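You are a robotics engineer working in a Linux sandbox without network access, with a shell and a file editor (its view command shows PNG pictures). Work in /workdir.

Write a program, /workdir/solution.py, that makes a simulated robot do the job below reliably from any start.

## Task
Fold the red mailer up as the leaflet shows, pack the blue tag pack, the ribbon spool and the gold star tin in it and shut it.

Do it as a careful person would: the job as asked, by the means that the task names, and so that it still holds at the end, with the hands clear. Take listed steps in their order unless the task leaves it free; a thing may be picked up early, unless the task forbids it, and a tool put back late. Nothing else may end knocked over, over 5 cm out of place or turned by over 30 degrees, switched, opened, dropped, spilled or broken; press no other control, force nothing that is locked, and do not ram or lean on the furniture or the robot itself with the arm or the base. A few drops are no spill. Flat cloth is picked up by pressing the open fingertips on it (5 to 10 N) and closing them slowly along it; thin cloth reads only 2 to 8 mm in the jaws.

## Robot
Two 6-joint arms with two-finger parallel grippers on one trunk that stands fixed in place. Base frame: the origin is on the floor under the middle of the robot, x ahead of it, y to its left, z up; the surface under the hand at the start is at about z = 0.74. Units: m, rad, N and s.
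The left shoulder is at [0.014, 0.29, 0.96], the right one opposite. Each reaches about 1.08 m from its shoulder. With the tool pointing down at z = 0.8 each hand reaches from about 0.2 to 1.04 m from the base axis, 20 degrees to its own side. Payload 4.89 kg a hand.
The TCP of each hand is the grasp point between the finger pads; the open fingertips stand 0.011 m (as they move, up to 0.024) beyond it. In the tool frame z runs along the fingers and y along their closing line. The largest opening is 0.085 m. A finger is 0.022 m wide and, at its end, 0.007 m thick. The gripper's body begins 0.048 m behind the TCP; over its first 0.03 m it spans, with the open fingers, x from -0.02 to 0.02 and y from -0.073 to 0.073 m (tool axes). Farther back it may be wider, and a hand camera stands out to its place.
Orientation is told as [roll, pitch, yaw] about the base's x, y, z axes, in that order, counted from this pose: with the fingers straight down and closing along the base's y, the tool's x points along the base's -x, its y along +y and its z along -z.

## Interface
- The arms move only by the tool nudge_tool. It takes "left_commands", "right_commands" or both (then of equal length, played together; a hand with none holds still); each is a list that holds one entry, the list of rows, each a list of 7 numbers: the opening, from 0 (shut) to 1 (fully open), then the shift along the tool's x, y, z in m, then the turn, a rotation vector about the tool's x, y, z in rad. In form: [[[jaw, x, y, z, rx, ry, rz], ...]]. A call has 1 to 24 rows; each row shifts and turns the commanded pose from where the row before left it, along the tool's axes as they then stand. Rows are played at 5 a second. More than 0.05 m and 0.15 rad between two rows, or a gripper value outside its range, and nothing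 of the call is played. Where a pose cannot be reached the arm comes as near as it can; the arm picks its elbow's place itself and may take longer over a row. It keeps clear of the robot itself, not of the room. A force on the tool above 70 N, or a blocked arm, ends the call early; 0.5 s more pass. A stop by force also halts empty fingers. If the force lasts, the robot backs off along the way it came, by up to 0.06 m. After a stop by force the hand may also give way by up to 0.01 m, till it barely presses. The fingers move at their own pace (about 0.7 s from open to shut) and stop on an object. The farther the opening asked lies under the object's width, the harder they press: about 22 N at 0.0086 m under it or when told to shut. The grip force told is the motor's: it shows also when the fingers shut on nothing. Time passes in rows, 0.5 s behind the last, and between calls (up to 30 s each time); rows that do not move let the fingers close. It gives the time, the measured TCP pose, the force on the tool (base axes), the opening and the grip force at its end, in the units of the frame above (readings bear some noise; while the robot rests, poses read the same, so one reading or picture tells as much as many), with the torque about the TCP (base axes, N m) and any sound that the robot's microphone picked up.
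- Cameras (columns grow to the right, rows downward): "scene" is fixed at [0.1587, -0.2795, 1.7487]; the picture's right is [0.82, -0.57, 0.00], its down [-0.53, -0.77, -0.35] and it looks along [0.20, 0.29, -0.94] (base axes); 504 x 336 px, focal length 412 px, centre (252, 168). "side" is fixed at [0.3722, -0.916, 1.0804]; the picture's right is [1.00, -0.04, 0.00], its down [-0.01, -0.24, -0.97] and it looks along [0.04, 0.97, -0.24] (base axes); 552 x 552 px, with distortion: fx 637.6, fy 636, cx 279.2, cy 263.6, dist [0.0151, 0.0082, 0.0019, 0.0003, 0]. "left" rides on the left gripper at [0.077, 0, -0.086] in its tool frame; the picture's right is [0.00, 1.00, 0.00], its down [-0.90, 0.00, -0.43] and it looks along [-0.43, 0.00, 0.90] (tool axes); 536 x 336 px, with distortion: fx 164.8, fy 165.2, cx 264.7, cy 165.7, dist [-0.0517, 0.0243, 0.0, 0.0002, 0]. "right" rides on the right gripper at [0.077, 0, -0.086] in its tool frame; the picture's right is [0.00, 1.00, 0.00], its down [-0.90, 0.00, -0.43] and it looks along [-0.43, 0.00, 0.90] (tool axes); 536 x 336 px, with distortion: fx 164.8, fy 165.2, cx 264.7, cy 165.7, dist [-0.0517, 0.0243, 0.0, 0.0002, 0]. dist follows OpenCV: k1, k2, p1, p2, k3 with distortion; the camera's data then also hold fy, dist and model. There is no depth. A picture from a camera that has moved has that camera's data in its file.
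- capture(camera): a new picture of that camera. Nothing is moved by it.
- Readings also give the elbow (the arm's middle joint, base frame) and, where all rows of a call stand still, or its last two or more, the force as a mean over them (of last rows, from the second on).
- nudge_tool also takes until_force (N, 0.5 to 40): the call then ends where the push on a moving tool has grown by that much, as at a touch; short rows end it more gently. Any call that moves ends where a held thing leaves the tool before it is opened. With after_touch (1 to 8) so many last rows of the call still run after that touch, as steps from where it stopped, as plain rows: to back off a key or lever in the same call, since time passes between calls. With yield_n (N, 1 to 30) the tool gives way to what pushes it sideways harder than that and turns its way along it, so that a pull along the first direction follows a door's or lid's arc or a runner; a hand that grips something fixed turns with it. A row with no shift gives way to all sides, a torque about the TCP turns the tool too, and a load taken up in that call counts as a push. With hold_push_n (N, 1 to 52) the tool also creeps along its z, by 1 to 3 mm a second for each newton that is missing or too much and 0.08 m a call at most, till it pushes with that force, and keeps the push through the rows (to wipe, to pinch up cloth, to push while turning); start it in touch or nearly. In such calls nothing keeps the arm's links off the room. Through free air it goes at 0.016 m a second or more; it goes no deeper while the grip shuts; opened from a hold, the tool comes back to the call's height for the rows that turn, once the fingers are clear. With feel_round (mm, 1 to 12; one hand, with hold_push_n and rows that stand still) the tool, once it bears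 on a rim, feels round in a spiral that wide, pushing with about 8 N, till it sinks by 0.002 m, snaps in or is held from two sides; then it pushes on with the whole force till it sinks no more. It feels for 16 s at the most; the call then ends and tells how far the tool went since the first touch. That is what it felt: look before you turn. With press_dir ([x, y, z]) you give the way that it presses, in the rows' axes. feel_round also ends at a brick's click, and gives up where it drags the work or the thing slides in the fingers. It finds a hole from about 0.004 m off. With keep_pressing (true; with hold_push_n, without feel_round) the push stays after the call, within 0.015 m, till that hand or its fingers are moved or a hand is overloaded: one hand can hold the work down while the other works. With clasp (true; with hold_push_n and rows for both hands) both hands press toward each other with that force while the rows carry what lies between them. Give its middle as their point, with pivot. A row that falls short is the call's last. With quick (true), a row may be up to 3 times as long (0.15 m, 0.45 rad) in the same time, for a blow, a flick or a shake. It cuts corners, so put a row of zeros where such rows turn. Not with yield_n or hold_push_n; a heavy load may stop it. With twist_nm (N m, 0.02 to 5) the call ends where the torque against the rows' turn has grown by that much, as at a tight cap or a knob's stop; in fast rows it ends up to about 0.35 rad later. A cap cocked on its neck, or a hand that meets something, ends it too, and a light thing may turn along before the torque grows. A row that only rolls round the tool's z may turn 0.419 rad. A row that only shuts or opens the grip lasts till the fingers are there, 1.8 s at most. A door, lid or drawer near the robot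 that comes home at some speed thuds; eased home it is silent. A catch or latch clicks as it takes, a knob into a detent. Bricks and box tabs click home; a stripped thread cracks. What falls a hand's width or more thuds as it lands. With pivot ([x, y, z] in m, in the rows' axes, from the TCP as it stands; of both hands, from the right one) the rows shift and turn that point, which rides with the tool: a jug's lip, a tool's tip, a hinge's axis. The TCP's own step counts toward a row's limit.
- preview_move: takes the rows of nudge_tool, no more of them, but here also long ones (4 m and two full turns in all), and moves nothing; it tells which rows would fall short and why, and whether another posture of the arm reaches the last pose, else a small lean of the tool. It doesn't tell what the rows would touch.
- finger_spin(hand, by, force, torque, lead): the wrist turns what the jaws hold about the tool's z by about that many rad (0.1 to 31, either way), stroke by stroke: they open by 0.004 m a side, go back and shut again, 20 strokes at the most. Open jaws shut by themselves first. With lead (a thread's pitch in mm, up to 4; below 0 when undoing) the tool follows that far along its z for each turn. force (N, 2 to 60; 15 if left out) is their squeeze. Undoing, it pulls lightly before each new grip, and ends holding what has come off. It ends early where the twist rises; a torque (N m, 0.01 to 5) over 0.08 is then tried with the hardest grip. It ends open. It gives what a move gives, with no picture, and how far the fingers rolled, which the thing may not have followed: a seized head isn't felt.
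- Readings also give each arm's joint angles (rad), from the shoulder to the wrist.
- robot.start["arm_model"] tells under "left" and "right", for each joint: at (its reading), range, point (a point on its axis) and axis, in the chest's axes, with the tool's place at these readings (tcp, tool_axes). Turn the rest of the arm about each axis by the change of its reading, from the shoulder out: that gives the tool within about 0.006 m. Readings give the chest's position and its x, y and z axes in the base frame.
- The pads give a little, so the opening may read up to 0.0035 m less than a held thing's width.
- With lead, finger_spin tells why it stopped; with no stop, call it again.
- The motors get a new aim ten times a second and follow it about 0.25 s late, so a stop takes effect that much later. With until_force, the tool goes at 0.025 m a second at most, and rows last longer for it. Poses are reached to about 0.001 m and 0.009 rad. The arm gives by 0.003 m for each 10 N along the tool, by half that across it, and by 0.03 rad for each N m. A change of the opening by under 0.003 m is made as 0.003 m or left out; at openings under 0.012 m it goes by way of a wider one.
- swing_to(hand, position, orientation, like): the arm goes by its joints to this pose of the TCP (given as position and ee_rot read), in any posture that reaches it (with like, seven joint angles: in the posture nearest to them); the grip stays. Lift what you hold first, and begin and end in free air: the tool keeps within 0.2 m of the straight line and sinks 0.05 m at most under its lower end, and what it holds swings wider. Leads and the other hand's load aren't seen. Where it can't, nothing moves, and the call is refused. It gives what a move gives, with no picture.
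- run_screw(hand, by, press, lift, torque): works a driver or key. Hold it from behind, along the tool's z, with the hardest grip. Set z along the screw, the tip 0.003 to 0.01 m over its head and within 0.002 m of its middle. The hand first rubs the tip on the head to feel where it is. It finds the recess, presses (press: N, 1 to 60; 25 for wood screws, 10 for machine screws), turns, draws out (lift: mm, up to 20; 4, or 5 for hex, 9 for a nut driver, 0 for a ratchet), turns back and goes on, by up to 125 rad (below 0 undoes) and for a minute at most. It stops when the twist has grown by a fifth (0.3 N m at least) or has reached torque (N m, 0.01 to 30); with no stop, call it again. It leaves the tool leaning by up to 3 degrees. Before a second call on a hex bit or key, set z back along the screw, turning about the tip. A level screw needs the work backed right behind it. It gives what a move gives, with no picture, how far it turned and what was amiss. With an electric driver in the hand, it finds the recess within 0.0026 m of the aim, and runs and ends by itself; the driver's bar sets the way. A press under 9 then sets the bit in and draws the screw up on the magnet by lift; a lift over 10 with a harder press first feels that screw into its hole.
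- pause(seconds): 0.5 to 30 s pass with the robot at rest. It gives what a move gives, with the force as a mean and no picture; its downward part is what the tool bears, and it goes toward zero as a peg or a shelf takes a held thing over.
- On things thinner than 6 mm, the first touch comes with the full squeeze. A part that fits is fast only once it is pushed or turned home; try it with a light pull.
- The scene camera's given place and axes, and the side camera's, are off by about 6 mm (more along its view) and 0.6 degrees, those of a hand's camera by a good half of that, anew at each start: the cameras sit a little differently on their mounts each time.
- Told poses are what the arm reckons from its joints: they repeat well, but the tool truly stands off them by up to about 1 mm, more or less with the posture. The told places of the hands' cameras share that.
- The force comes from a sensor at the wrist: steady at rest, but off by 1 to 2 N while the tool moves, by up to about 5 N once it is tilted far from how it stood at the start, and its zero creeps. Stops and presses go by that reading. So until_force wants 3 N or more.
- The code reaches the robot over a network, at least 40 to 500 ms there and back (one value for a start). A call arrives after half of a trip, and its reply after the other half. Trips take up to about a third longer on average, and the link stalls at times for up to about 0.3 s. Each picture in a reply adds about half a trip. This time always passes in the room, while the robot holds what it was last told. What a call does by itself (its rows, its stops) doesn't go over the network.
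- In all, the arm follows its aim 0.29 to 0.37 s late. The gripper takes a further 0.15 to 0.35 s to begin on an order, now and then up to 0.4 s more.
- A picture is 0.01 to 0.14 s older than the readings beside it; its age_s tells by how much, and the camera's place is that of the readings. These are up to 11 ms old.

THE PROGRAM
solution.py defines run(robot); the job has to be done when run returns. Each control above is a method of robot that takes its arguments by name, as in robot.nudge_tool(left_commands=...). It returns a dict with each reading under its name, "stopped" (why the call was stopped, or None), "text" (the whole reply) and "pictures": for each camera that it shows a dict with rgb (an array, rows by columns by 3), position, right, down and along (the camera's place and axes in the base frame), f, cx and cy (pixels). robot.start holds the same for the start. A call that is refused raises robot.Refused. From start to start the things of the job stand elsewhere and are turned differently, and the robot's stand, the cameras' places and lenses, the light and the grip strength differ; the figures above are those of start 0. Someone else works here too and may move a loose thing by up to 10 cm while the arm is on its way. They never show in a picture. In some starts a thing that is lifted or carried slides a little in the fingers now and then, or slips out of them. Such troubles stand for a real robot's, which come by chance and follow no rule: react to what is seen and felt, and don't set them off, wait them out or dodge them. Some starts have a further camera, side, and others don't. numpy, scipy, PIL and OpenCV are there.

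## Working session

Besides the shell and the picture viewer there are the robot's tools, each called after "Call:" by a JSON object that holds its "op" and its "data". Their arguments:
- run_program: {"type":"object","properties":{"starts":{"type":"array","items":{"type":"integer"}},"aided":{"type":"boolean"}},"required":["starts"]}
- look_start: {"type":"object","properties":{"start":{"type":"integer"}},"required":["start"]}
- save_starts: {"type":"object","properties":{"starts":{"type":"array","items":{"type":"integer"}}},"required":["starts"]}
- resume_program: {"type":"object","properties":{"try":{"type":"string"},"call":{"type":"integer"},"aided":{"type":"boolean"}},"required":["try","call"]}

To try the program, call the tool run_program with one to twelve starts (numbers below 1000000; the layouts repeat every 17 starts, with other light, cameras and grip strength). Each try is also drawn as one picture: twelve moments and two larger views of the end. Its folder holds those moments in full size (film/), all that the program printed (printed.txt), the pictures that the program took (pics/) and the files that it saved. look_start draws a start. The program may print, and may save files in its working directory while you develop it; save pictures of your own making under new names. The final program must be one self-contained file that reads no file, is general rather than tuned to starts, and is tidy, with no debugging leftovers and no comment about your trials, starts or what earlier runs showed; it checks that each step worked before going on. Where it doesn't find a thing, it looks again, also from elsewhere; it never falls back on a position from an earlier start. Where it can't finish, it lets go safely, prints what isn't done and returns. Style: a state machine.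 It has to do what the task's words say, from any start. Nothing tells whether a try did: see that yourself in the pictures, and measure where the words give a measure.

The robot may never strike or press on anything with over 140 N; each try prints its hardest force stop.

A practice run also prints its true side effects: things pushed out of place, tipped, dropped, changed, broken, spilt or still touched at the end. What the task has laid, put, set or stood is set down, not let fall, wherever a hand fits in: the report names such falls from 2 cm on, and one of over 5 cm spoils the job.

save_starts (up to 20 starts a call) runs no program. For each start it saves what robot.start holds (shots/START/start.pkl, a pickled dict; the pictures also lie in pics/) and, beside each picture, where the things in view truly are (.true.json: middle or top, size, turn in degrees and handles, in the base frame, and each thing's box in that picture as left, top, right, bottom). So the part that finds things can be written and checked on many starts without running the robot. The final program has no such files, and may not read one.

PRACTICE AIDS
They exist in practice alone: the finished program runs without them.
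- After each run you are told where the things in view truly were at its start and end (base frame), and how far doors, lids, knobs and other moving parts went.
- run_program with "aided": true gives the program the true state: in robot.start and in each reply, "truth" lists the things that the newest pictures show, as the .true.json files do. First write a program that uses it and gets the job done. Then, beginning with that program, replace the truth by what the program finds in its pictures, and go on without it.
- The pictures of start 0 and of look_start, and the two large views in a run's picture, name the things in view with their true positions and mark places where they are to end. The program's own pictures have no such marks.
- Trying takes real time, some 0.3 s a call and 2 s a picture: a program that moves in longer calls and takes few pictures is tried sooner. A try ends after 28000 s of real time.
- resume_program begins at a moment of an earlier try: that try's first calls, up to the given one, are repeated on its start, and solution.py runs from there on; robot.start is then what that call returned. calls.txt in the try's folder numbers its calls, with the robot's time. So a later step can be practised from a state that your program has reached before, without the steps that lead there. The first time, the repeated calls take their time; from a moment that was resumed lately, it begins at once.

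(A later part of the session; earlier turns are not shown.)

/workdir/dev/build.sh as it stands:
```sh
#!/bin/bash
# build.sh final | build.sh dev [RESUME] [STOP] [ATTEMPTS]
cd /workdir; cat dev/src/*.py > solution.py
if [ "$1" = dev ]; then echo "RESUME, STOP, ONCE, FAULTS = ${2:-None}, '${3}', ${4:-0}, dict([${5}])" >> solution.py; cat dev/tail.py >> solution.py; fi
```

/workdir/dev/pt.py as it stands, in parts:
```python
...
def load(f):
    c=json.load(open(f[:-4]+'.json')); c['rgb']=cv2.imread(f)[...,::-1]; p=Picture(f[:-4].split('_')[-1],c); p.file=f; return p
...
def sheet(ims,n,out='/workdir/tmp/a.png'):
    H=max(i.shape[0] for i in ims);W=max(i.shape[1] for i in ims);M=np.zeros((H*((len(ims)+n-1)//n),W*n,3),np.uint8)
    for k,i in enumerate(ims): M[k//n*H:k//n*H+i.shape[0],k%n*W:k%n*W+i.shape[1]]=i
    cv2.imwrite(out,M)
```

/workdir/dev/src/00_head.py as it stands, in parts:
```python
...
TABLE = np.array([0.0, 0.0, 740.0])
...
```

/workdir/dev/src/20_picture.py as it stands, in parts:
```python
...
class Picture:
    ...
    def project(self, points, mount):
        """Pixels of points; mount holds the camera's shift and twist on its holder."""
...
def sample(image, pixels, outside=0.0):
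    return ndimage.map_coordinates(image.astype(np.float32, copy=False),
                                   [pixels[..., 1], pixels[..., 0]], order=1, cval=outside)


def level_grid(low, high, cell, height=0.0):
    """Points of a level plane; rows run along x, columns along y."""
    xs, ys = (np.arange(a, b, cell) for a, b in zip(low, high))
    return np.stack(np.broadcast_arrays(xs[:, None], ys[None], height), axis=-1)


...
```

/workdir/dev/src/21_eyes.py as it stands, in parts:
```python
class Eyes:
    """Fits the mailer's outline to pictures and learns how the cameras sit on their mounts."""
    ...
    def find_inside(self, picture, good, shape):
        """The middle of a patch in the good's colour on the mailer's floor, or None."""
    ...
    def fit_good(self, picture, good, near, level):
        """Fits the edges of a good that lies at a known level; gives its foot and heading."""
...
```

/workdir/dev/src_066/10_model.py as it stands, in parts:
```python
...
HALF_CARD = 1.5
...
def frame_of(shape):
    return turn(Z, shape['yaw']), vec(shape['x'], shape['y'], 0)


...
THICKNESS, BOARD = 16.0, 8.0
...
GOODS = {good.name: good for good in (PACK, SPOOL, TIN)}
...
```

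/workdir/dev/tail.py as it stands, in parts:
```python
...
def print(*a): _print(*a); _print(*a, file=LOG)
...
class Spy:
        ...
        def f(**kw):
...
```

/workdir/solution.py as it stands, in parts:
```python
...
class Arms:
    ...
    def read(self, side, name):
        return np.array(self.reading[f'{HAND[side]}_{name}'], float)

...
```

```bash
cd /workdir && cat dev/src/00_head.py dev/src/21_eyes.py
```

```text
"""Fold a roll-end mailer, pack three goods in it and shut it, with two arms.

Lengths are in mm, angles in degrees, heights above the table.  Moves are laid out in the
mailer's frame: origin under the middle of its floor, X to its right, Y toward its lid, Z up.
A side is +1 (right) or -1 (left) and names both a hand and a half of the mailer.
"""
import re
from collections import Counter, namedtuple
from functools import partial

import cv2
import numpy as np
from scipy import ndimage
from scipy.spatial.transform import Rotation

TABLE = np.array([0.0, 0.0, 740.0])
TABLE_DEPTH, TABLE_WIDTH, FREE_FRONT = 800, 1200, 280
REACH, WRIST, WRIST_LINK, WRIST_OFFSET = 920, 266, 100, 127
X, Y, Z = np.eye(3)
RIGHT, LEFT = 1, -1
HAND = {RIGHT: 'right', LEFT: 'left'}
FRONT, BACK = -1, 1
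WALL = {FRONT: 'front wall', BACK: 'back wall'}


class Setback(Exception):
    """A step did not do what it should; the state machine decides how to go on."""


def expect(condition, trouble):
    if not condition:
        raise Setback(trouble)


# ------------------------------------------------------------------------------ geometry

def vec(*values):
    return np.array(values, float)


def sin(angle):
    return np.sin(np.radians(angle))


def cos(angle):
    return np.cos(np.radians(angle))


def wrap(angle, period=360):
    return (angle + period / 2) % period - period / 2


def turn(axis, angle):
    """The rotation about a unit axis."""
    x, y, z = axis
    cross = np.array([[0, -z, y], [z, 0, -x], [-y, x, 0]])
    return np.eye(3) + sin(angle) * cross + (1 - cos(angle)) * cross @ cross


def unit(vector):
    return vector / np.linalg.norm(vector, axis=-1, keepdims=True)


def outline(corners, spacing):
    """Points along a closed polygon, and the polygon's direction at each."""
    points, directions = [], []
    for a, b in zip(corners, np.roll(corners, -1, axis=0)):
        count = int(np.ceil(np.linalg.norm(b - a) / spacing))
        points += [a + (b - a) * k / count for k in range(count)]
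        directions += [unit(b - a)] * count
    return np.array(points), np.array(directions)


class Eyes:
    """Fits the mailer's outline to pictures and learns how the cameras sit on their mounts."""

    LOOSE = vec(5, 5, 10, 0.5, 0.5, 0.5, 0.3)
    TIGHT = vec(0.4, 0.4, 0.4, 0.06, 0.06, 0.06, 0.1)

    def __init__(self):
        self.mounts = {camera: np.zeros(7) for camera in CAMERAS}

    def project(self, picture, points):
        return picture.project(points, self.mounts[picture.camera])

    def silhouette(self, picture, poses):
        borders = [PANELS[name].border @ axes.T + origin for name, (axes, origin) in poses.items()]
        pixels = self.project(picture, np.concatenate(borders))
        return picture.paint(np.split(pixels, np.cumsum([len(b) for b in borders])[:-1]))

    def overlap(self, pictures, shape):
        poses = unfold(shape)
        return sum(total(p.card, self.silhouette(p, poses)) for p in pictures)

    def agreement(self, pictures, shape):
        """How well the card's red ends at the shape's outline, from -1 to 1."""
        poses, votes = unfold(shape), []
        for picture in pictures:
            mask = self.silhouette(picture, poses).astype(np.float32)
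            votes += [((cv2.blur(mask, (7, 7)) - cv2.blur(mask, (23, 23))) * picture.card).ravel()]
        votes = np.concatenate(votes)
        return votes.sum() / max(np.abs(votes).sum(), 100)

    def plan_view(self, picture, image, low, high, cell, height=0.0):
        """An image resampled onto a level plane."""
        return sample(image, self.project(picture, level_grid(low, high, cell, height)))

    def find_blank(self, pictures):
        """Searches the whole table for the flat blank."""
        low, high, cell, reach = vec(-200, -1000), vec(1500, 1000), 8.0, 44
        view = sum(self.plan_view(p, p.card, low, high, cell, 3.0) for p in pictures)
        best, top = None, -np.inf
        for yaw in range(-180, 180, 4):
            stencil = np.zeros((2 * reach + 1,) * 2, np.float32)
            for panel in PANELS.values():
                cells = (panel.border @ turn(Z, yaw).T)[:, 1::-1] / cell + reach
                cv2.fillPoly(stencil, [np.round(cells).astype(np.int32)], 1)
            _, value, _, (column, row) = cv2.minMaxLoc(cv2.filter2D(view, -1, stencil))
            if value > top:
                best, top = flat_blank(low[0] + row * cell, low[1] + column * cell, yaw), value
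        return self.settle(pictures, best, {})

    def settle(self, pictures, shape, folds, roam=False):
        """Rough fit by area; folds maps each uncertain fold to its possible range."""
        def score(trial):
            return self.overlap(pictures, trial)

        if roam:
            shifts = range(-120, 121, 30)
            shape = max((dict(shape, x=shape['x'] + dx, y=shape['y'] + dy, yaw=shape['yaw'] + da)
                         for dx in shifts for dy in shifts for da in (-30, 0, 30)), key=score)
        for _ in range(2):
            for name, (low, high) in folds.items():
                expected = shape[name]
                angles = [expected, *range(low, high + 1, 6)]
                shape = max((dict(shape, **{name: angle}) for angle in angles),
                            key=lambda trial: score(trial) - 0.5 * abs(trial[name] - expected))
            shape = climb(score, shape, {'x': 12, 'y': 12, 'yaw': 4})[0]
        return shape

    def edges(self, picture, shape, reach):
        """Pairs points of the shape's silhouette with the card's edges in a picture."""
        poses = unfold(shape)
        names, local, inward = [], [], []
        for index, (name, (axes, origin)) in enumerate(poses.items()):
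            panel = PANELS[name]
            sight = (picture.eye - origin) @ axes - panel.points
            out = np.cross(panel.directions, Z)
            face = np.where(sight[:, 2] * (sight * out).sum(axis=1) < 0, 1, -1)
            point = panel.points + np.outer(face, HALF_CARD * Z)
            names.append(np.full(len(point), index))
            local.append(np.stack([point, point + panel.directions], axis=1))
            inward.append(panel.points - out)
        names, local, inward = map(np.concatenate, (names, local, inward))
        at, ahead, inside = (self.project(picture, place_points(poses, names, points))
                             for points in (local[:, 0], local[:, 1], inward))
        normal = unit((ahead - at)[:, ::-1] * (1, -1) + 1e-9)
        normal *= np.sign(((at - inside) * normal).sum(axis=1, keepdims=True))
        covered = self.silhouette(picture, poses)
        keep = np.max([sample(covered, at + d * normal, 1) for d in (2, 3.5)], axis=0) < 0.3
        names, local, at, normal = names[keep], local[keep, 0], at[keep], normal[keep]

        offsets = np.arange(-reach, reach + 0.1, 0.5)

        def along(image, shift):
            return sample(image, at[:, None] + (offsets + shift)[:, None] * normal[:, None])

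        slope = along(picture.light, 0.6) - along(picture.light, -0.6)
        valid = ((np.maximum(along(picture.card, -2), along(picture.card, -4)) > 0.5)
                 & (along(picture.card, 2) < -0.5))
        peak = np.argmax(slope * valid, axis=1).clip(1, len(offsets) - 2)
        rows = np.arange(len(peak))
        a, b, c = (slope[rows, peak + k] for k in (-1, 0, 1))
        found = valid[rows, peak] & (b > 0.06) & (b >= a) & (b > c)
        offset = offsets[peak] + 0.25 * (c - a) / np.maximum(2 * b - a - c, 1e-6)
        target = (at * normal).sum(axis=1) + offset
        return names[found], local[found], normal[found], target[found]

    def refine(self, pictures, shape, folds, learn=False):
        """Fine fit by edges; returns the shape and how uncertain its free values are."""
        free = [*PLACE, *folds]
        cameras = sorted({p.camera for p in pictures})
        play = self.LOOSE if learn else self.TIGHT
        prior = np.concatenate([[shape[name] for name in free]]
                               + [self.mounts[c] * (not learn) for c in cameras])
        spread = np.concatenate([[30, 30, 10], [15] * len(folds)] + [play] * len(cameras))
        state = np.concatenate([prior[:len(free)]] + [self.mounts[c] for c in cameras])
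        kept = dict(self.mounts)

        def unpack(values):
            self.mounts.update(zip(cameras, values[len(free):].reshape(-1, 7)))
            return dict(shape, **dict(zip(free, values)))

        def misses(values, pairs):
            poses = unfold(unpack(values))
            return np.concatenate([
                (self.project(p, place_points(poses, names, local)) * normal).sum(axis=1)
                + self.mounts[p.camera][6] - target
                for p, (names, local, normal, target) in zip(pictures, pairs)])

        for reach, slack in ((9, 4), (6, 2), (4, 1), (3, 0.6), (3, 0.5)):
            pairs = [self.edges(p, unpack(state), reach) for p in pictures]
            base = misses(state, pairs)
            slopes = np.stack([(misses(state + step, pairs) - base) / 0.01
                               for step in 0.01 * np.eye(len(state))], axis=1)
            change = np.zeros(len(state))
            for _ in range(5):
                weight = 1 / (1 + ((base + slopes @ change) / slack) ** 2) / 0.7 ** 2
                stiffness = slopes.T @ (weight[:, None] * slopes) + np.diag(spread ** -2.0)
                change = -np.linalg.solve(
                    stiffness, slopes.T @ (weight * base) + (state - prior) / spread ** 2)
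            state = state + change
        shape = unpack(state)
        if not learn:
            self.mounts = kept
        return shape, dict(zip(free, np.sqrt(np.diag(np.linalg.inv(stiffness)))))

    def find_good(self, pictures, good, allowed, low=(100, -800), high=(1100, 800)):
        """The allowed spot that stands out most in the good's colour, and by how much."""
        cell = 2.5
        dx, dy = cell * np.mgrid[-24:25, -24:25]
        radius, bearing = np.hypot(dx, dy), np.degrees(np.arctan2(dy, dx)) % 360
        rim = good.width / 2 if good.round else np.hypot(good.width, good.length) / 2

        def ring(image, inner, outer, sectors):
            band = (radius >= inner) & (radius < outer)
            masks = [band & (bearing * sectors // 360 == k) for k in range(sectors)]
            return np.array([cv2.filter2D(image, -1, mask / mask.sum()) for mask in masks])

        best, top = None, -np.inf
        for picture in pictures:
            view = self.plan_view(picture, picture.colour[good.colour], low, high, cell, 22.0)
            if good is SPOOL:
                face = np.minimum(ring(view, 7, 12, 8), ring(view, 12, 24, 8) + 0.05).min(axis=0)
                step = ring(view, rim - 7, rim - 2, 8) - ring(view, rim + 2, rim + 7, 8)
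                score = np.minimum(face - ring(view, 0, 3, 1)[0],
                                   2 * np.sort(step, axis=0)[1] + 0.03)
            else:
                no_glare = cv2.morphologyEx(view, cv2.MORPH_CLOSE,
                                            cv2.getStructuringElement(cv2.MORPH_ELLIPSE, (13, 13)))
                body = ring(no_glare, 0, (good.width + good.length) / 4, 4)
                around = ring(no_glare, rim + 6, rim + 14, 8)
                score = (body.min(axis=0) + body.mean(axis=0)) / 2 - around.max(axis=0)
            seen = self.plan_view(picture, np.ones(picture.red.shape), low, high, cell, 22.0)
            score *= ndimage.minimum_filter(seen, int(2 * rim / cell))
            score *= allowed(level_grid(low, high, cell)) * (0.5 if picture.camera == 'scene' else 1)
            _, value, _, (column, row) = cv2.minMaxLoc(score)
            if value > top:
                best, top = vec(low[0] + row * cell, low[1] + column * cell, BOARD), value
        return best, top

    def find_inside(self, picture, good, shape):
        """The middle of a patch in the good's colour on the mailer's floor, or None."""
        axes, origin = frame_of(shape)
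        grid = level_grid((-80, -45), (81, 58), 2.0, THICKNESS + 3) @ axes.T + origin
        blue, gold = picture.colour['blue'] > 0.15, picture.colour['gold'] > 0.2
        colour = {'blue': blue, 'gold': gold, 'white': ~(blue | gold | picture.dark)}[good.colour]
        patch = sample(colour & ~picture.red, self.project(picture, grid)) > 0.5
        patch = ndimage.binary_opening(patch, np.ones((4, 4)))
        return grid[patch].mean(axis=0) if patch.sum() > 150 else None

    def fit_good(self, picture, good, near, level):
        """Fits the edges of a good that lies at a known level; gives its foot and heading."""
        def score(trial):
            axes = turn(Z, trial['yaw'])
            foot = good.points @ axes.T + vec(trial['x'], trial['y'], level)
            normals = good.normals @ axes.T
            facing = (normals * (picture.eye - foot)).sum(axis=1, keepdims=True) > 0
            points = np.concatenate([foot + THICKNESS * Z, foot + THICKNESS * Z * ~facing])
            at = self.project(picture, points)
            across = unit(self.project(picture, points + np.tile(normals, (2, 1))) - at)
            step = [sample(picture.tone[..., k], at + across, np.nan)
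                    - sample(picture.tone[..., k], at - across, np.nan) for k in range(3)]
            return np.mean(np.nan_to_num(np.linalg.norm(step, axis=0)) ** 0.5)

        steps = {'x': 3, 'y': 3} if good.round else {'x': 3, 'y': 3, 'yaw': 4}
        guesses = sorted((dict(x=near[0] + dx, y=near[1] + dy, yaw=yaw)
                          for dx in range(-12, 13, 4) for dy in range(-12, 13, 4)
                          for yaw in ([0] if good.round else range(0, 180, 10))), key=score)
        best, _ = max((climb(score, guess, steps) for guess in guesses[-3:]), key=lambda f: f[1])
        return vec(best['x'], best['y'], level), best['yaw']

    def find_table(self, pictures):
        """The table's axes and its front right corner."""
        low, high, cell = vec(-500, -1000), vec(1500, 1000), 10.0
        view = sum(self.plan_view(p, p.table, low, high, cell) for p in pictures)
        dx, dy = cell * np.mgrid[-125:126, -125:126]
        best, top = None, -np.inf
        for yaw in range(-60, 61, 2):
            back, left = dx * cos(yaw) + dy * sin(yaw), dy * cos(yaw) - dx * sin(yaw)
            inward = np.minimum(back, left) / 25
            stencil = inward * np.exp(-inward ** 2) * (back < TABLE_DEPTH) * (left < TABLE_WIDTH)
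            _, value, _, (column, row) = cv2.minMaxLoc(
                cv2.filter2D(view, -1, stencil, borderType=cv2.BORDER_CONSTANT))
            if value > top:
                best, top = (turn(Z, yaw)[:2, :2], low + cell * vec(row, column)), value
        return best

    def find_route(self, pictures, shape, table, goods, shoulder):
        """Where to slide the blank: first away from the goods, then to a work place that is
        on the table, clear of things and clear of the furniture at the table's sides."""
        low, high, cell = vec(-200, -1000), vec(1500, 1000), 10.0
        axes, corner = table
        grid = level_grid(low, high, cell)[..., :2]
        back, left = np.moveaxis((grid - corner) @ axes, -1, 0)
        leaflet, things = np.zeros((2, *back.shape), bool)
        for p in pictures:
            blank = cv2.dilate(self.silhouette(p, unfold(shape)), np.ones((15, 15), np.uint8))
            leaflet |= self.plan_view(p, p.red & (blank == 0), low, high, cell) > 0.9
        for foot in goods:
            things[tuple(np.round((foot[:2] - low) / cell).astype(int))] = True

        here = vec(*(shape[name] for name in PLACE))
        away = sum(unit(here[:2] - foot[:2]) for foot in goods) + vec(0, 1e-6)
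        aside = here + vec(*25 * unit(away), 0)
        places = np.array([(x, y, yaw) for x in range(460, 781, 10) for y in range(-100, 341, 10)
                           for yaw in range(-120, -59, 5)], float)
        cost = (((places - (620, 140, -90)) / (70, 150, 12)) ** 2).sum(axis=1)
        cost += (((places - here)[:, :2] / 250) ** 2).sum(axis=1)
        rests = [(0, -160), (60, -160), (150, -100), (265, -30), (265, 30)]
        sweep = [(0, 150), (150, 150), (260, 90), (390, 0)]
        flat = [(90, -134), (147, -125), (246, -58), (246, 0), (246, 58)]
        needs = [(back < 0, rests, 20, 1), ((left < 0) | (left > TABLE_WIDTH), [(555, 0)], 35, 1),
                 (np.linalg.norm(grid - shoulder, axis=-1) > REACH, [(15, 215)], 35, 1),
                 (ndimage.binary_opening(leaflet), sweep, 70, 1), (things, flat, 105, 1),
                 *((things, flat, 78, share) for share in (0.2, 0.4, 0.6, 0.8))]
        for obstacles, points, margin, share in needs:
            if obstacles.any():
                room = cell * ndimage.distance_transform_edt(~obstacles)
                px, py, yaw = (aside + share * (places - aside)).T
                for x, y in points + [(-x, y) for x, y in points]:
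                    at = vec(px + cos(yaw) * x - sin(yaw) * y, py + sin(yaw) * x + cos(yaw) * y).T
                    free = sample(room, ((at - low) / cell)[:, ::-1])
                    cost += (np.maximum(margin - free, 0) / 8) ** 2
        return [aside, places[np.argmin(cost)]]


def place_points(poses, indices, points):
    """Blank points of the panels with these indices, moved to where the panels are."""
    axes, origins = (np.array(column)[indices] for column in zip(*poses.values()))
    return np.einsum('nij,nj->ni', axes, points) + origins
```

```bash
cd /workdir && cat dev/src/30_arms.py dev/src/20_picture.py; cat dev/smoke.py
```

```text
# -------------------------------------------------------------------------------- moving

Pose = namedtuple('Pose', 'tip axes gap', defaults=(None, None))
OPEN = 85.0
HANGING = np.diag([-1.0, 1.0, -1.0])


def overhang(gap):
    """How far the fingertips stand beyond the TCP."""
    return np.sqrt(57.5 ** 2 - (gap / 2 - 5.7) ** 2) - 33


def pointing(along, camera):
    """Tool axes with the fingers along one direction and the camera toward another."""
    z = unit(along)
    x = unit(camera - z * (camera @ z))
    return np.stack([x, np.cross(z, x), z], axis=1)


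def leaning(side, outward, forward=0, camera=-Y):
    """Tool axes of a hanging hand whose wrist leans to its own side and to the front."""
    return turn(X, forward) @ pointing(-side * sin(outward) * X - cos(outward) * Z, camera)


def rows_between(poses):
    rows = []
    for a, b in zip(poses, poses[1:]):
        shift = (b.tip - overhang(b.gap) * b.axes[:, 2]) - (a.tip - overhang(a.gap) * a.axes[:, 2])
        twist = Rotation.from_matrix(a.axes.T @ b.axes).as_rotvec()
        rows.append(vec(np.clip(b.gap / OPEN, 0, 1), *(shift @ a.axes / 1000), *twist).tolist())
    return [rows]


class Arms:
    """Moves the fingertips through poses in a chosen frame; None in a pose means unchanged."""

    def __init__(self, robot):
        self.robot, self.reading = robot, robot.start
        self.frame = np.eye(3), np.zeros(3)
        self.aim = {side: Pose(None, None, min(self.width(side), OPEN)) for side in HAND}
        self.clicks = 0
        for side in HAND:
            self.rebase(side)

    def call(self, tool, **arguments):
        try:
            return getattr(self.robot, tool)(**arguments)
        except self.robot.Refused as refusal:
            raise Setback(f'{tool} was refused: {refusal}') from None

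    def picture(self, camera):
        return Picture(camera, self.call('capture', camera=camera)['pictures'][camera])

    def wait(self, seconds):
        self.reading = self.call('pause', seconds=seconds)

    def read(self, side, name):
        return np.array(self.reading[f'{HAND[side]}_{name}'], float)

    def shoulder(self, side):
        """Where the arm's upright first axis stands."""
        in_chest = self.robot.start['arm_model'][HAND[side]]['point'][0]
        return 1000 * np.add(in_chest, self.robot.start['chest position'])[:2]

    def width(self, side):
        return 1000 * self.read(side, 'grip_width')

    def holds(self, side, force=0.5):
        """Whether the fingers, unless shut, press on something."""
        return self.read(side, 'grasp_force') > force

    def force(self, side):
        return self.read(side, 'contact_force') @ self.frame[0]

    def rebase(self, side):
        """Counts the next move from where the hand really is."""
        axes = Rotation.from_euler('xyz', self.read(side, 'ee_rot')).as_matrix() @ HANGING
        gap = self.aim[side].gap
        tcp = 1000 * self.read(side, 'position') - TABLE
        self.aim[side] = Pose(tcp + overhang(gap) * axes[:, 2], axes, gap)

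    def pose(self, side):
        (axes, origin), aim = self.frame, self.aim[side]
        return Pose((aim.tip - origin) @ axes, axes.T @ aim.axes, aim.gap)

    def plan(self, paths, step):
        """Cuts the hands' paths into equal numbers of short steps in the table's frame."""
        axes, origin = self.frame
        steps = {side: [self.aim[side]] for side in paths}
        for goals in zip(*paths.values()):
            legs, count = [], 1
            for side, goal in zip(paths, goals):
                start = steps[side][-1]
                shift = axes @ goal.tip + origin - start.tip
                twist = np.zeros(3) if goal.axes is None else Rotation.from_matrix(
                    start.axes.T @ axes @ goal.axes).as_rotvec()
                widen = 0 if goal.gap is None else goal.gap - start.gap
                legs.append((side, start, shift, twist, widen))
                count = max(count, (np.linalg.norm(shift) + abs(widen) / 7) / step,
                            np.linalg.norm(twist) / 0.141)
            count = int(np.ceil(count))
            for side, start, shift, twist, widen in legs:
                for share in np.arange(1, count + 1) / count:
                    turned = start.axes @ Rotation.from_rotvec(share * twist).as_matrix()
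                    steps[side].append(
                        Pose(start.tip + share * shift, turned, start.gap + share * widen))
        return steps

    def move_both(self, paths, step=40, laden=False, **options):
        """Plays the paths together and tells whether a touch ended them."""
        steps = self.plan(paths, step)
        done, count = 0, len(next(iter(steps.values()))) - 1
        while done < count:
            batch = {side: [self.aim[side], *steps[side][done + 1:done + 25]] for side in steps}
            self.reading = self.call('nudge_tool', **options, **{
                f'{HAND[side]}_commands': rows_between(poses) for side, poses in batch.items()})
            stop, text = self.reading['stopped'] or '', self.reading['text']
            self.clicks += text.count('click')
            short = 'out of reach' in text
            for side, poses in batch.items():
                self.aim[side] = poses[-1]
                if stop or short or 'hold_push_n' in options:
                    self.rebase(side)
            expect(not short, 'a pose is out of reach')
            if 'held thing left' in stop and not laden:
                done += max(1, int(re.search(r'row (\d+)', stop)[1]) - 1)
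            elif 'as much as was asked' in stop:
                return True
            else:
                expect(not stop, stop)
                done += 24
        return False

    def move(self, side, poses, **options):
        return self.move_both({side: poses}, **options)

    def glide_both(self, paths, **options):
        """A move that ends at rest in free air."""
        self.move_both({side: [*poses, poses[-1]] for side, poses in paths.items()}, **options)
        for side in paths:
            self.rebase(side)

    def glide(self, side, poses, **options):
        self.glide_both({side: poses}, **options)

    def grip(self, side, gap, rows=4):
        """Opens or shuts the fingers where they are."""
        self.move(side, [self.pose(side)._replace(gap=gap)] * rows)

    def press(self, side, force, rows, gap=None, toward=None, **options):
        """Presses straight down with a force, on the spot or on the way to another."""
        here = self.pose(side)
        tip = here.tip if toward is None else vec(*toward, here.tip[2])
        self.move(side, [Pose(tip, None, gap)] * rows, step=4, hold_push_n=force,
                  press_dir=(-Z @ here.axes).tolist(), **options)

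    def reaches(self, side, poses):
        steps = self.plan({side: poses}, 40)[side]
        steps = [steps[k] for k in np.linspace(0, len(steps) - 1, 13).round().astype(int)]
        try:
            reply = self.call('preview_move', **{f'{HAND[side]}_commands': rows_between(steps)})
        except Setback:
            return False
        return 'would fall short' not in reply['text']


# -------------------------------------------------------------------------------- seeing

CAMERAS = ('scene', 'left', 'right')
OWN_FINGERS = (0.11, 0.15, 0.36, 1.6), (0.03, 0.27, 0.3, 1.05)


class Picture:
    """One picture with its camera's data; colours are relative to the grey table."""

    def __init__(self, camera, data):
        self.camera = camera
        self.eye = 1000 * vec(*data['position']) - TABLE
        self.axes = np.array([data['right'], data['down'], data['along']], float)
        self.focal = vec(data['f'], data.get('fy', data['f']))
        self.centre = vec(data['cx'], data['cy'])
        self.dist = data.get('dist', [0] * 5)
        rgb = cv2.GaussianBlur(np.asarray(data['rgb'], np.float32), (0, 0), 0.7)
        top = rgb.max(axis=2)
        down, right = np.indices(top.shape) - self.centre[::-1, None, None]
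        fingers = down / self.focal[1] > np.interp(np.abs(right) / self.focal[0], *OWN_FINGERS)
        fingers &= camera in HAND.values()
        plain = (top > 50) & (top < 250) & (rgb.min(axis=2) > 0.62 * top) & ~fingers
        self.tone = rgb / (np.median(rgb[plain], axis=0) if plain.any() else 128)
        r, g, b = np.moveaxis(self.tone, 2, 0)
        self.red = (r > 1.75 * np.maximum(g, b)) & (r - g > 0.13)
        self.dark = ((self.tone.max(axis=2) < 0.4) | fingers) & ~self.red
        self.card = np.where(self.red, 1, np.where(self.dark, 0, -1)).astype(np.float32)
        self.light = (g + b) / 2
        grey = np.clip((0.11 - (r - b) / (r + b + 0.2)) / 0.04, -1, ~self.dark)
        self.table = np.where(self.red, 1, grey)
        self.colour = {'blue': (b - r) / (b + r + 0.1), 'gold': (g - b) / (g + b + 0.1),
                       'white': 0.6 * np.log(self.tone.min(axis=2) + 0.1)}

    def project(self, points, mount):
        """Pixels of points; mount holds the camera's shift and twist on its holder."""
        seen = (points - self.eye) @ self.axes.T - mount[:3]
        seen = seen - np.cross(np.radians(mount[3:6]), seen)
        x, y = np.moveaxis(seen[..., :2] / np.maximum(seen[..., 2:], 15), -1, 0)
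        k1, k2, p1, p2, k3 = self.dist
        r2 = np.minimum(x * x + y * y, 6)
        scale = 1 + r2 * (k1 + r2 * (k2 + r2 * k3))
        bent = np.stack([x * scale + 2 * p1 * x * y + p2 * (r2 + 2 * x * x),
                         y * scale + 2 * p2 * x * y + p1 * (r2 + 2 * y * y)], axis=-1)
        return np.clip(bent * self.focal + self.centre, -3000, 3000)

    def paint(self, polygons):
        mask = np.zeros(self.red.shape, np.uint8)
        for pixels in polygons:
            cv2.fillPoly(mask, [np.round(pixels * 8).astype(np.int32)], 1, shift=3)
        return mask


def sample(image, pixels, outside=0.0):
    return ndimage.map_coordinates(image.astype(np.float32, copy=False),
                                   [pixels[..., 1], pixels[..., 0]], order=1, cval=outside)


def level_grid(low, high, cell, height=0.0):
    """Points of a level plane; rows run along x, columns along y."""
    xs, ys = (np.arange(a, b, cell) for a, b in zip(low, high))
    return np.stack(np.broadcast_arrays(xs[:, None], ys[None], height), axis=-1)


def total(evidence, mask):
    return cv2.mean(evidence, mask)[0] * cv2.countNonZero(mask)


def climb(score, guess, steps, rounds=4):
    """Pattern search: the values named in steps that give the highest score."""
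    best, top = dict(guess), score(guess)
    for scale in 0.5 ** np.arange(rounds):
        for _ in range(12):
            before = top
            for name, step in steps.items():
                for sign in (1, -1):
                    trial = dict(best, **{name: best[name] + sign * scale * step})
                    value = score(trial)
                    if value > top:
                        best, top = trial, value
                        break
            if top == before:
                break
    return best, top


# runs solution.py against the mock with frozen start pictures and checks switched off: catches plain Python errors
import sys,runpy; sys.path.insert(0,'/workdir/dev')
from mock import *
class Mk(Mock):
    def capture(s,camera): return {'stopped':None,'text':'','truth':s.truth,'pictures':{camera:s.start['pictures'][camera]}}
    def preview_move(s,**kw): return {'text':''}
os.makedirs('/tmp/mock',exist_ok=True); os.chdir('/tmp/mock')
src=open('/workdir/solution.py').read().replace("    if not condition:\n","    if False:\n").replace("raise Setback('the mailer does not look as it should')","self.adopt(guess)").replace("return self.adopt(shape)","return self.adopt(guess)")
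src=src.replace('if score > 0.1 and abs(x) < SIDE_X and abs(y) < WALL_Y:\n','x,y=(-47 if self.attempt else -16),4\n        if True:\n')
open('s.py','w').write(src); runpy.run_path('s.py')['run'](Mk(8))
```

```bash
cd /workdir && cat dev/src/10_model.py | sed -n 1,119p | grep -n -A14 "Good" | head -60; cat dev/pt.py; ls runs | tail -30; grep "===" runs/062_start301/log.txt | tail -14; dev/build.sh dev "(62,231,301)" 'fold_wing' 0 '' && python3 -c "import ast;ast.parse(open('solution.py').read())"
```

```text
96:class Good:
97-    """A flat thing to pack.  The jaws shut by bite under its width; it is set down at spot
98-    with a leaning hand."""
99-
100-    def __init__(self, name, colour, width, length, bite, spot, lean):
101-        self.name, self.colour, self.width, self.length = name, colour, width, length
102-        self.bite, self.spot, self.lean = bite, vec(*spot, 2 * HALF_CARD), lean
103-        self.grip = (3 + 11 * sin(lean)) * Z
104-        self.round = width == length
105-        if self.round:
106-            corners = [(cos(a), sin(a), 0) for a in range(0, 360, 8)]
107-        else:
108-            corners = [(1, -1, 0), (1, 1, 0), (-1, 1, 0), (-1, -1, 0)]
109-        points, directions = outline(np.array(corners) * vec(width, length, 0) / 2, 4)
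110-        self.points, self.normals = points + 1.8 * directions, np.cross(directions, Z)
--
113:PACK = Good('blue tag pack', 'blue', 45, 75, 1.2, (-16, 4), 5)
114:SPOOL = Good('ribbon spool', 'white', 54, 54, 5, (18, 29), 18)
115:TIN = Good('gold star tin', 'gold', 50, 50, 5, (18, -25), 0)
116-GOODS = {good.name: good for good in (PACK, SPOOL, TIN)}
117-ROOM_X = 69.5
118-
119-
# offline perception helpers
import glob,json,pickle,time,sys
exec(''.join(open(f).read() for f in sorted(glob.glob('/workdir/dev/src/[0-2]*.py'))))
np.set_printoptions(precision=2,suppress=True,linewidth=200)
def load(f):
    c=json.load(open(f[:-4]+'.json')); c['rgb']=cv2.imread(f)[...,::-1]; p=Picture(f[:-4].split('_')[-1],c); p.file=f; return p
def truth(n):
    d={}
    for f in glob.glob(f'/workdir/shots/{n}/pics/*.true.json'):
        for t in json.load(open(f))['things']: d[t['name']]=t
    return d
def draw(e,p,shape,sc=2):
    im=cv2.resize(cv2.imread(p.file),None,fx=sc,fy=sc,interpolation=cv2.INTER_CUBIC)
    for n,(A,o) in unfold(shape).items():
        px=(e.project(p,PANELS[n].border@A.T+o)+0.5)*sc-0.5
        cv2.polylines(im,[np.round(px*8).astype(np.int32)],True,(255,255,0),1,cv2.LINE_AA,3)
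    names,local,normal,target=e.edges(p,shape,4); at=e.project(p,place_points(unfold(shape),names,local))
    for q in at+normal*(target-(at*normal).sum(1))[:,None]: cv2.circle(im,tuple(np.round(((q+.5)*sc-.5)*8).astype(int)),8,(0,255,0),-1,cv2.LINE_AA,3)
    return im
def sheet(ims,n,out='/workdir/tmp/a.png'):
    H=max(i.shape[0] for i in ims);W=max(i.shape[1] for i in ims);M=np.zeros((H*((len(ims)+n-1)//n),W*n,3),np.uint8)
    for k,i in enumerate(ims): M[k//n*H:k//n*H+i.shape[0],k%n*W:k%n*W+i.shape[1]]=i
    cv2.imwrite(out,M)
052_start223
053_start223
054_start223
055_start223
056_start223
057_start224
058_start225
058_start226
058_start227
058_start228
058_start230
058_start231
058_start234
058_start237
059_start228
060_start228
061_start228
062_start300
062_start301
062_start302
062_start303
062_start304
062_start306
062_start307
062_start308
062_start309
063_start308
064_start308
065_start308
066_start301
=== ('roll_side', -1) after call 143
=== ('raise_side', 1) after call 160
=== ('roll_side', 1) after call 181
=== ('pack', 'blue tag pack') after call 198
=== ('make_room',) after call 223
=== ('make_room',) after call 229
=== ('pack', 'ribbon spool') after call 231
=== ('pack', 'ribbon spool') after call 254
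=== ('pack', 'gold star tin') after call 259
=== ('fold_wing', -1) after call 282
=== ('fold_wing', 1) after call 301
=== ('bend_flap',) after call 319
=== ('shut_lid',) after call 332
=== ('inspect',) after call 338
```

```bash
cd /workdir && cat > dev/ti.py <<'EOF'
exec(open('/workdir/dev/pt.py').read())
import re,os
from collections import Counter
for run in sorted(sum((glob.glob(f'/workdir/runs/{r}_*') for r in sys.argv[1:]),[])):
    log=open(run+'/log.txt').read().split('\n')
    states=sorted(int(f.split('_')[-1][:-4]) for f in glob.glob(run+'/state_*.pkl'))
    for l in log:
        m=re.match(r'#(\d+) find_packed',l)
        if not m: continue
        n=int(m[1])+1
        fs=glob.glob(run+f'/pics/{n:03d}_*.png')
        if not fs: continue
        later=[s for s in states if s>=n]
        s=later[0] if later else states[-1]
        st,d,a,mounts,tr=pickle.load(open(run+f'/state_{s}.pkl','rb'))
        e=Eyes(); e.mounts=mounts; p=load(fs[0]); A,o=frame_of(d['shape'])
        try: cam,T=pickle.load(open(run+f'/truth_{n}.pkl','rb'))
        except Exception: T={}
        out=[]
        for g in GOODS.values():
            near=e.find_inside(p,g,d['shape'])
            t=''
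            if g.name in T:
                q=(np.array(T[g.name]['centre'])*1e3-TABLE-o)@A
                if abs(q[0])<90 and abs(q[1])<63: t=f' T({q[0]:.0f},{q[1]:.0f},{q[2]:.0f})'
            if near is None: out.append(f'{g.colour} -'+t); continue
            foot,yaw=e.fit_good(p,g,near,2*HALF_CARD); q=(near-o)@A; r=(foot-o)@A
            out.append(f'{g.colour} near({q[0]:.0f},{q[1]:.0f}) fit({r[0]:.0f},{r[1]:.0f})'+t)
        print(run[-12:],n,' | '.join(out))
EOF
python3 dev/ti.py 058 062 066
```

```text
058_start225 231 blue - T(-47,6,11) | white - | gold -
058_start225 279 blue - T(-49,5,11) | white - T(17,30,11) | gold - T(18,-24,11)
058_start226 231 blue - T(-47,4,11) | white - | gold -
058_start226 277 blue - T(-48,3,11) | white - T(17,31,11) | gold - T(18,-24,11)
058_start227 230 blue - T(-45,4,11) | white - | gold -
058_start227 276 blue - T(-47,4,11) | white - T(18,29,11) | gold - T(19,-25,11)
058_start228 242 blue - T(-15,4,11) | white - | gold -
058_start231 229 blue - T(-48,5,11) | white - | gold -
058_start231 258 blue near(-16,2) fit(-16,3) T(-46,4,11) | white - | gold -
058_start231 304 blue - T(-48,3,11) | white - T(18,30,11) | gold - T(19,-24,11)
058_start234 246 blue - T(-16,7,11) | white - | gold -
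058_start237 290 blue - T(-47,3,11) | white - | gold -
062_start300 232 blue - | white - | gold -
062_start301 231 blue - | white - | gold -
062_start302 254 blue - | white - | gold -
062_start302 303 blue - | white - | gold -
062_start303 231 blue - | white - | gold -
062_start304 231 blue - | white - | gold -
062_start306 261 blue near(-14,2) fit(-14,4) | white - | gold -
062_start306 307 blue - | white - | gold -
062_start307 231 blue - | white near(54,44) fit(63,48) | gold -
062_start307 259 blue near(-14,1) fit(-15,2) | white - | gold -
062_start308 230 blue - | white - | gold -
066_start301 273 blue near(-43,3) fit(-44,5) T(-45,6,11) | white - T(-6,9,21) | gold -
```

```bash
cd /workdir && ls runs/058_start225/pics | grep png | tail -30 | tr '\n' ' '; echo; ls runs/058_start225/ | grep truth | sort -t_ -k2 -n | tail -30 | tr '\n' ' '; grep find_packed runs/058_start225/log.txt; sed -n 225,235p runs/058_start225/calls.txt | cut -c1-150; ls runs/066_start301/pics | grep png | head -30 | tr '\n' ' '; grep -n "find_packed" runs/066_start301/log.txt
```

```text
270_right.png 273_right.png 274_scene.png 279_right.png 292_right.png 294_scene.png 295_left.png 296_right.png 299_right.png 300_scene.png 303_right.png 315_right.png 322_left.png 323_right.png 334_scene.png 335_left.png 336_right.png 341_left.png 342_right.png 353_scene.png 354_left.png 355_right.png 359_left.png 360_right.png 366_scene.png 367_left.png 368_right.png 381_scene.png 382_left.png 383_right.png 
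truth_235.pkl truth_238.pkl truth_239.pkl truth_244.pkl truth_256.pkl truth_258.pkl truth_259.pkl truth_260.pkl truth_263.pkl truth_264.pkl truth_267.pkl truth_279.pkl truth_285.pkl truth_286.pkl truth_296.pkl truth_297.pkl truth_298.pkl truth_303.pkl truth_304.pkl truth_314.pkl truth_315.pkl truth_316.pkl truth_320.pkl truth_321.pkl truth_327.pkl truth_328.pkl truth_329.pkl truth_341.pkl truth_342.pkl truth_343.pkl #222 find_packed:1335 t473 r(-0.5,-19.6,135.3) w84.8 
#224 find_packed:1335 t475 r(0.7,-20.7,135.3) w84.8 
#230 find_packed:1335 t486 r(-0.3,-20.1,135.4) w84.8 
#255 find_packed:1335 t522 r(0.0,-19.8,134.9) w85.1 
#278 find_packed:1335 t555 r(-0.3,-20.3,134.7) w85.1 
225 475.4 s capture
226 477.9 s nudge_tool
227 479.7 s nudge_tool
228 482.0 s nudge_tool
229 483.8 s nudge_tool
230 485.7 s nudge_tool
231 485.9 s capture
232 488.6 s nudge_tool
233 488.9 s capture
234 489.3 s capture
235 489.8 s capture
271_right.png 273_scene.png 274_left.png 275_right.png 278_right.png 279_scene.png 284_right.png 296_scene.png 297_left.png 298_right.png 300_right.png 303_right.png 304_scene.png 310_scene.png 311_left.png 312_right.png 314_right.png 317_right.png 318_scene.png 324_scene.png 325_left.png 326_right.png 328_right.png 331_right.png 332_scene.png 336_right.png 337_scene.png 341_left.png 342_scene.png 346_right.png 29:#258 find_packed:1347 t488 r(0.2,-20.8,134.8) w85.1 g0.0 
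45:#272 find_packed:1347 t505 r(-0.2,-19.9,135.0) w84.7 g0.1 
61:#286 find_packed:1347 t522 r(0.1,-20.3,134.6) w84.7 g0.1 
119:#347 find_packed:1347 t570 r(-0.6,-20.3,134.5) w85.1 g0.1 
150:#382 find_packed:1347 t608 r(0.2,-19.4,134.9) w85.1 g0.0 
208:#443 find_packed:1347 t655 r(-0.1,-19.4,135.1) w85.1 g0.0 
266:#504 find_packed:1347 t703 r(-0.8,-20.4,134.9) w85.1 g0.1 
```

```bash
cd /workdir && python3 - <<'EOF'
import glob
for run in ('058_start225','062_start301','066_start301'):
    caps=[int(l.split()[0]) for l in open(f'runs/{run}/calls.txt') if 'capture' in l]
    pics=sorted(glob.glob(f'runs/{run}/pics/*.png'))
    print(len(caps),len(pics),caps[:8],[p.split('/')[-1] for p in pics[:12]])
EOF
```

```text
91 95 [2, 3, 5, 6, 8, 9, 10, 13] ['000_left.png', '000_right.png', '000_scene.png', '000_side.png', '003_left.png', '004_right.png', '006_left.png', '007_right.png', '010_left.png', '011_right.png', '012_scene.png', '016_scene.png']
94 98 [2, 3, 5, 6, 8, 9, 10, 13] ['000_left.png', '000_right.png', '000_scene.png', '000_side.png', '003_left.png', '004_right.png', '006_left.png', '007_right.png', '010_left.png', '011_right.png', '012_scene.png', '016_scene.png']
149 91 [2, 3, 5, 6, 8, 9, 10, 13] ['271_right.png', '273_scene.png', '274_left.png', '275_right.png', '278_right.png', '279_scene.png', '284_right.png', '296_scene.png', '297_left.png', '298_right.png', '300_right.png', '303_right.png']
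```

```bash
cd /workdir && python3 - <<'EOF'
s=open('dev/ti.py').read()
s=s.replace("    for l in log:\n","    caps=[int(l.split()[0]) for l in open(run+'/calls.txt') if 'capture' in l]; pics=[p for p in sorted(glob.glob(run+'/pics/*.png')) if '/000_' not in p]; PIC=dict(zip(caps[::-1],pics[::-1]))\n    for l in log:\n")
s=s.replace("        fs=glob.glob(run+f'/pics/{n:03d}_*.png')\n        if not fs: continue\n","        if n not in PIC: continue\n        fs=[PIC[n]]\n")
open('dev/ti.py','w').write(s)
EOF
python3 dev/ti.py 058 062 066 | cut -c4-
```

```text
_start225 223 blue near(-16,2) fit(-16,4) T(-16,5,11) | white - | gold -
_start225 225 blue near(-16,2) fit(-16,4) T(-16,5,11) | white - | gold -
_start225 231 blue near(-47,4) fit(-47,5) T(-47,6,11) | white - | gold -
_start225 256 blue near(-48,3) fit(-49,4) T(-49,6,11) | white near(28,22) fit(17,30) T(17,31,11) | gold -
_start225 279 blue near(-47,3) fit(-49,4) T(-49,5,11) | white near(28,16) fit(18,30) T(17,30,11) | gold near(18,-24) fit(18,-24) T(18,-24,11)
_start226 223 blue near(-17,3) fit(-18,4) T(-16,4,11) | white - | gold -
_start226 225 blue near(-17,3) fit(-18,4) T(-16,4,11) | white - | gold -
_start226 231 blue near(-48,1) fit(-48,3) T(-47,4,11) | white - | gold -
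_start226 254 blue near(-48,2) fit(-49,3) T(-48,4,11) | white near(28,23) fit(16,32) T(18,32,11) | gold -
_start226 277 blue near(-49,1) fit(-50,2) T(-48,3,11) | white near(27,18) fit(16,32) T(17,31,11) | gold near(16,-24) fit(16,-25) T(18,-24,11)
_start227 222 blue near(-16,3) fit(-16,4) T(-15,4,11) | white - | gold -
_start227 224 blue near(-16,3) fit(-16,4) T(-15,4,11) | white - | gold -
_start227 230 blue near(-46,4) fit(-46,4) T(-45,4,11) | white - | gold -
_start227 253 blue near(-47,3) fit(-48,5) T(-47,5,11) | white near(31,23) fit(17,30) T(18,30,11) | gold -
_start227 276 blue near(-47,3) fit(-48,4) T(-47,4,11) | white near(29,14) fit(17,30) T(18,29,11) | gold near(17,-24) fit(17,-25) T(19,-25,11)
_start228 221 blue - | white - | gold -
_start228 240 blue near(-16,2) fit(-16,3) T(-15,4,11) | white - | gold -
_start228 242 blue near(-16,2) fit(-16,3) T(-15,4,11) | white - | gold -
_start228 248 blue near(-45,3) fit(-45,3) T(-44,4,11) | white - | gold -
_start228 271 blue near(-46,2) fit(-46,3) T(-46,4,11) | white near(33,23) fit(19,30) T(19,30,11) | gold -
_start228 294 blue near(-46,2) fit(-46,2) T(-46,3,11) | white near(31,17) fit(18,29) T(19,30,11) | gold near(18,-24) fit(19,-23) T(19,-24,11)
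_start230 221 blue near(-17,2) fit(-17,4) T(-16,5,11) | white - | gold -
_start230 223 blue near(-17,3) fit(-17,4) T(-16,5,11) | white - | gold -
_start230 229 blue near(-47,4) fit(-48,5) T(-47,6,11) | white - | gold -
_start230 252 blue near(-47,3) fit(-48,4) T(-48,6,11) | white near(33,23) fit(18,29) T(18,30,11) | gold -
_start230 275 blue near(-48,4) fit(-48,5) T(-48,6,11) | white near(30,16) fit(17,30) T(18,29,11) | gold near(18,-24) fit(17,-25) T(17,-25,11)
_start231 221 blue near(-17,2) fit(-17,4) T(-16,5,11) | white - | gold -
_start231 223 blue near(-17,2) fit(-17,4) T(-16,5,11) | white - | gold -
_start231 229 blue near(-48,3) fit(-49,4) T(-48,5,11) | white - | gold -
_start231 258 blue near(-46,1) fit(-47,3) T(-46,4,11) | white - | gold -
_start231 281 blue near(-49,3) fit(-49,4) T(-48,4,11) | white near(28,21) fit(17,30) T(18,30,11) | gold -
_start231 304 blue near(-48,2) fit(-49,3) T(-48,3,11) | white near(26,14) fit(17,30) T(18,30,11) | gold near(17,-24) fit(17,-25) T(19,-24,11)
_start234 225 blue - | white - | gold -
_start234 244 blue near(-17,4) fit(-17,5) T(-16,7,11) | white - | gold -
_start234 246 blue near(-17,4) fit(-17,5) T(-16,7,11) | white - | gold -
_start234 252 blue near(-47,4) fit(-48,6) T(-47,7,11) | white - | gold -
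_start234 275 blue near(-47,5) fit(-48,7) T(-48,7,11) | white near(30,20) fit(18,29) T(18,30,11) | gold -
_start234 300 blue near(-45,4) fit(-47,5) T(-46,6,11) | white near(30,12) fit(19,28) T(19,29,11) | gold near(18,-25) fit(18,-28) T(18,-26,11)
_start237 282 blue near(-16,3) fit(-17,2) T(-16,3,11) | white - | gold -
_start237 284 blue near(-16,4) fit(-17,2) T(-16,3,11) | white - | gold -
_start237 290 blue near(-47,3) fit(-48,3) T(-47,3,11) | white - | gold -
_start237 313 blue near(-49,2) fit(-50,3) T(-49,3,11) | white near(27,15) fit(18,29) T(18,29,11) | gold -
_start237 336 blue near(-49,2) fit(-50,2) T(-49,3,11) | white near(30,12) fit(18,29) T(18,29,11) | gold near(16,-23) fit(17,-23) T(18,-23,11)
_start300 224 blue near(-16,2) fit(-16,4) | white - | gold -
_start300 226 blue near(-16,2) fit(-17,4) | white - | gold -
_start300 232 blue near(-46,2) fit(-47,4) | white - | gold -
_start300 262 blue near(-45,4) fit(-46,5) | white near(27,19) fit(18,28) | gold -
_start300 287 blue near(-45,2) fit(-46,4) | white near(26,14) fit(18,28) | gold near(17,-26) fit(18,-28)
_start301 223 blue near(-15,1) fit(-15,4) | white - | gold -
_start301 225 blue near(-15,1) fit(-15,4) | white - | gold -
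_start301 231 blue near(-45,3) fit(-46,4) | white - | gold -
_start301 259 blue near(-44,2) fit(-44,4) | white near(25,-14) fit(26,-11) | gold -
_start301 282 blue near(-44,3) fit(-44,4) | white - | gold near(21,-7) fit(22,-3)
_start302 246 blue near(-16,3) fit(-16,4) | white - | gold -
_start302 248 blue near(-16,3) fit(-16,4) | white - | gold -
_start302 254 blue near(-46,3) fit(-47,5) | white - | gold -
_start302 277 blue near(-47,3) fit(-48,5) | white near(30,24) fit(17,31) | gold -
_start302 303 blue near(-47,2) fit(-48,4) | white near(29,18) fit(18,30) | gold near(17,-24) fit(17,-26)
_start303 223 blue near(-18,1) fit(-18,4) | white - | gold -
_start303 225 blue near(-18,2) fit(-18,3) | white - | gold -
_start303 231 blue near(-47,4) fit(-47,5) | white - | gold -
_start303 254 blue near(-49,3) fit(-50,4) | white near(26,19) fit(17,30) | gold -
_start303 277 blue near(-48,3) fit(-49,4) | white near(26,14) fit(17,30) | gold near(18,-24) fit(18,-25)
_start304 223 blue near(-17,1) fit(-17,2) | white - | gold -
_start304 225 blue near(-17,2) fit(-17,2) | white - | gold -
_start304 231 blue near(-46,1) fit(-47,3) | white - | gold -
_start304 254 blue near(-49,0) fit(-50,3) | white near(30,20) fit(17,29) | gold -
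_start304 277 blue near(-48,-0) fit(-49,2) | white near(29,12) fit(17,29) | gold near(18,-24) fit(18,-25)
_start306 225 blue near(-15,1) fit(-15,3) | white - | gold -
_start306 227 blue near(-15,2) fit(-15,4) | white - | gold -
_start306 233 blue near(-46,3) fit(-46,4) | white - | gold -
_start306 261 blue near(-44,2) fit(-45,4) | white - | gold -
_start306 284 blue near(-47,2) fit(-48,4) | white near(32,20) fit(18,29) | gold -
_start306 307 blue near(-47,2) fit(-47,3) | white near(28,14) fit(19,30) | gold near(20,-24) fit(19,-24)
_start307 223 blue near(-15,2) fit(-16,2) | white - | gold -
_start307 225 blue near(-15,1) fit(-16,2) | white - | gold -
_start307 231 blue near(-47,0) fit(-47,2) | white - | gold -
_start307 259 blue near(-47,2) fit(-48,3) | white - | gold -
_start307 282 blue near(-47,-0) fit(-48,2) | white near(29,9) fit(18,29) | gold near(19,-24) fit(18,-23)
_start308 222 blue near(-18,4) fit(-18,5) | white - | gold -
_start308 224 blue near(-17,3) fit(-17,5) | white - | gold -
_start308 230 blue near(-47,4) fit(-48,6) | white - | gold -
_start308 253 blue near(-49,4) fit(-50,5) | white near(25,18) fit(17,30) | gold -
_start308 276 blue near(-49,4) fit(-50,6) | white near(24,14) fit(17,30) | gold near(17,-24) fit(17,-25)
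_start309 221 blue near(-16,1) fit(-17,2) | white - | gold -
_start309 223 blue near(-16,1) fit(-17,2) | white - | gold -
_start309 229 blue near(-48,-1) fit(-48,1) | white - | gold -
_start309 254 blue near(-48,-1) fit(-48,1) | white near(33,22) fit(17,30) | gold -
_start309 277 blue near(-47,-0) fit(-48,1) | white near(30,15) fit(17,31) | gold near(17,-23) fit(17,-23)
_start301 259 blue near(-48,1) fit(-45,4) T(-45,5,11) | white near(-1,-0) fit(-6,15) T(-6,9,21) | gold -
_start301 273 blue near(-47,1) fit(-45,4) T(-45,6,11) | white near(-1,0) fit(-5,14) T(-6,9,21) | gold -
_start301 287 blue near(-48,1) fit(-45,4) T(-45,5,11) | white near(-2,-1) fit(-5,14) T(-6,9,21) | gold -
_start301 348 blue near(-48,0) fit(-45,5) T(-45,6,11) | white near(-2,-0) fit(-5,14) T(-6,9,21) | gold -
_start301 383 blue near(-48,1) fit(-45,4) T(-45,6,11) | white near(-2,1) fit(-6,15) T(-6,9,21) | gold -
_start301 444 blue near(-48,-0) fit(-45,4) T(-45,5,11) | white near(-2,-1) fit(-5,14) T(-6,9,21) | gold -
_start301 505 blue near(-48,-0) fit(-45,4) T(-45,5,11) | white near(-2,-1) fit(-6,14) T(-6,9,21) | gold -
```

```bash
cd /workdir && cat > dev/ti2.py <<'EOF'
exec(open('/workdir/dev/pt.py').read())
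from collections import Counter
ims=[]
for run,n in (('062_start307',282),('058_start234',300),('062_start301',259),('066_start301',259)):
    run='/workdir/runs/'+run
    states=sorted(int(f.split('_')[-1][:-4]) for f in glob.glob(run+'/state_*.pkl'))
    caps=[int(l.split()[0]) for l in open(run+'/calls.txt') if 'capture' in l]; pics=[p for p in sorted(glob.glob(run+'/pics/*.png')) if '/000_' not in p]; PIC=dict(zip(caps[::-1],pics[::-1]))
    s=[s for s in states if s>=n][0]
    st,d,a,mounts,tr=pickle.load(open(run+f'/state_{s}.pkl','rb'))
    e=Eyes(); e.mounts=mounts; p=load(PIC[n]); A,o=frame_of(d['shape'])
    grid = level_grid((-80, -45), (81, 58), 0.5, THICKNESS + 3) @ A.T + o
    px=e.project(p,grid); im=cv2.imread(p.file)
    v=np.stack([sample(im[...,k],px) for k in range(3)],-1).astype(np.uint8)
    blue, gold = p.colour['blue'] > 0.15, p.colour['gold'] > 0.2
    m=sample(~(blue|gold|p.dark)&~p.red,px)>.5
    ims+= [np.ascontiguousarray(np.rot90(v)), np.ascontiguousarray(np.rot90(np.repeat(m[...,None],3,2).astype(np.uint8)*255))]
sheet(ims,4)
EOF
python3 dev/ti2.py
```

```text
(no output)
```

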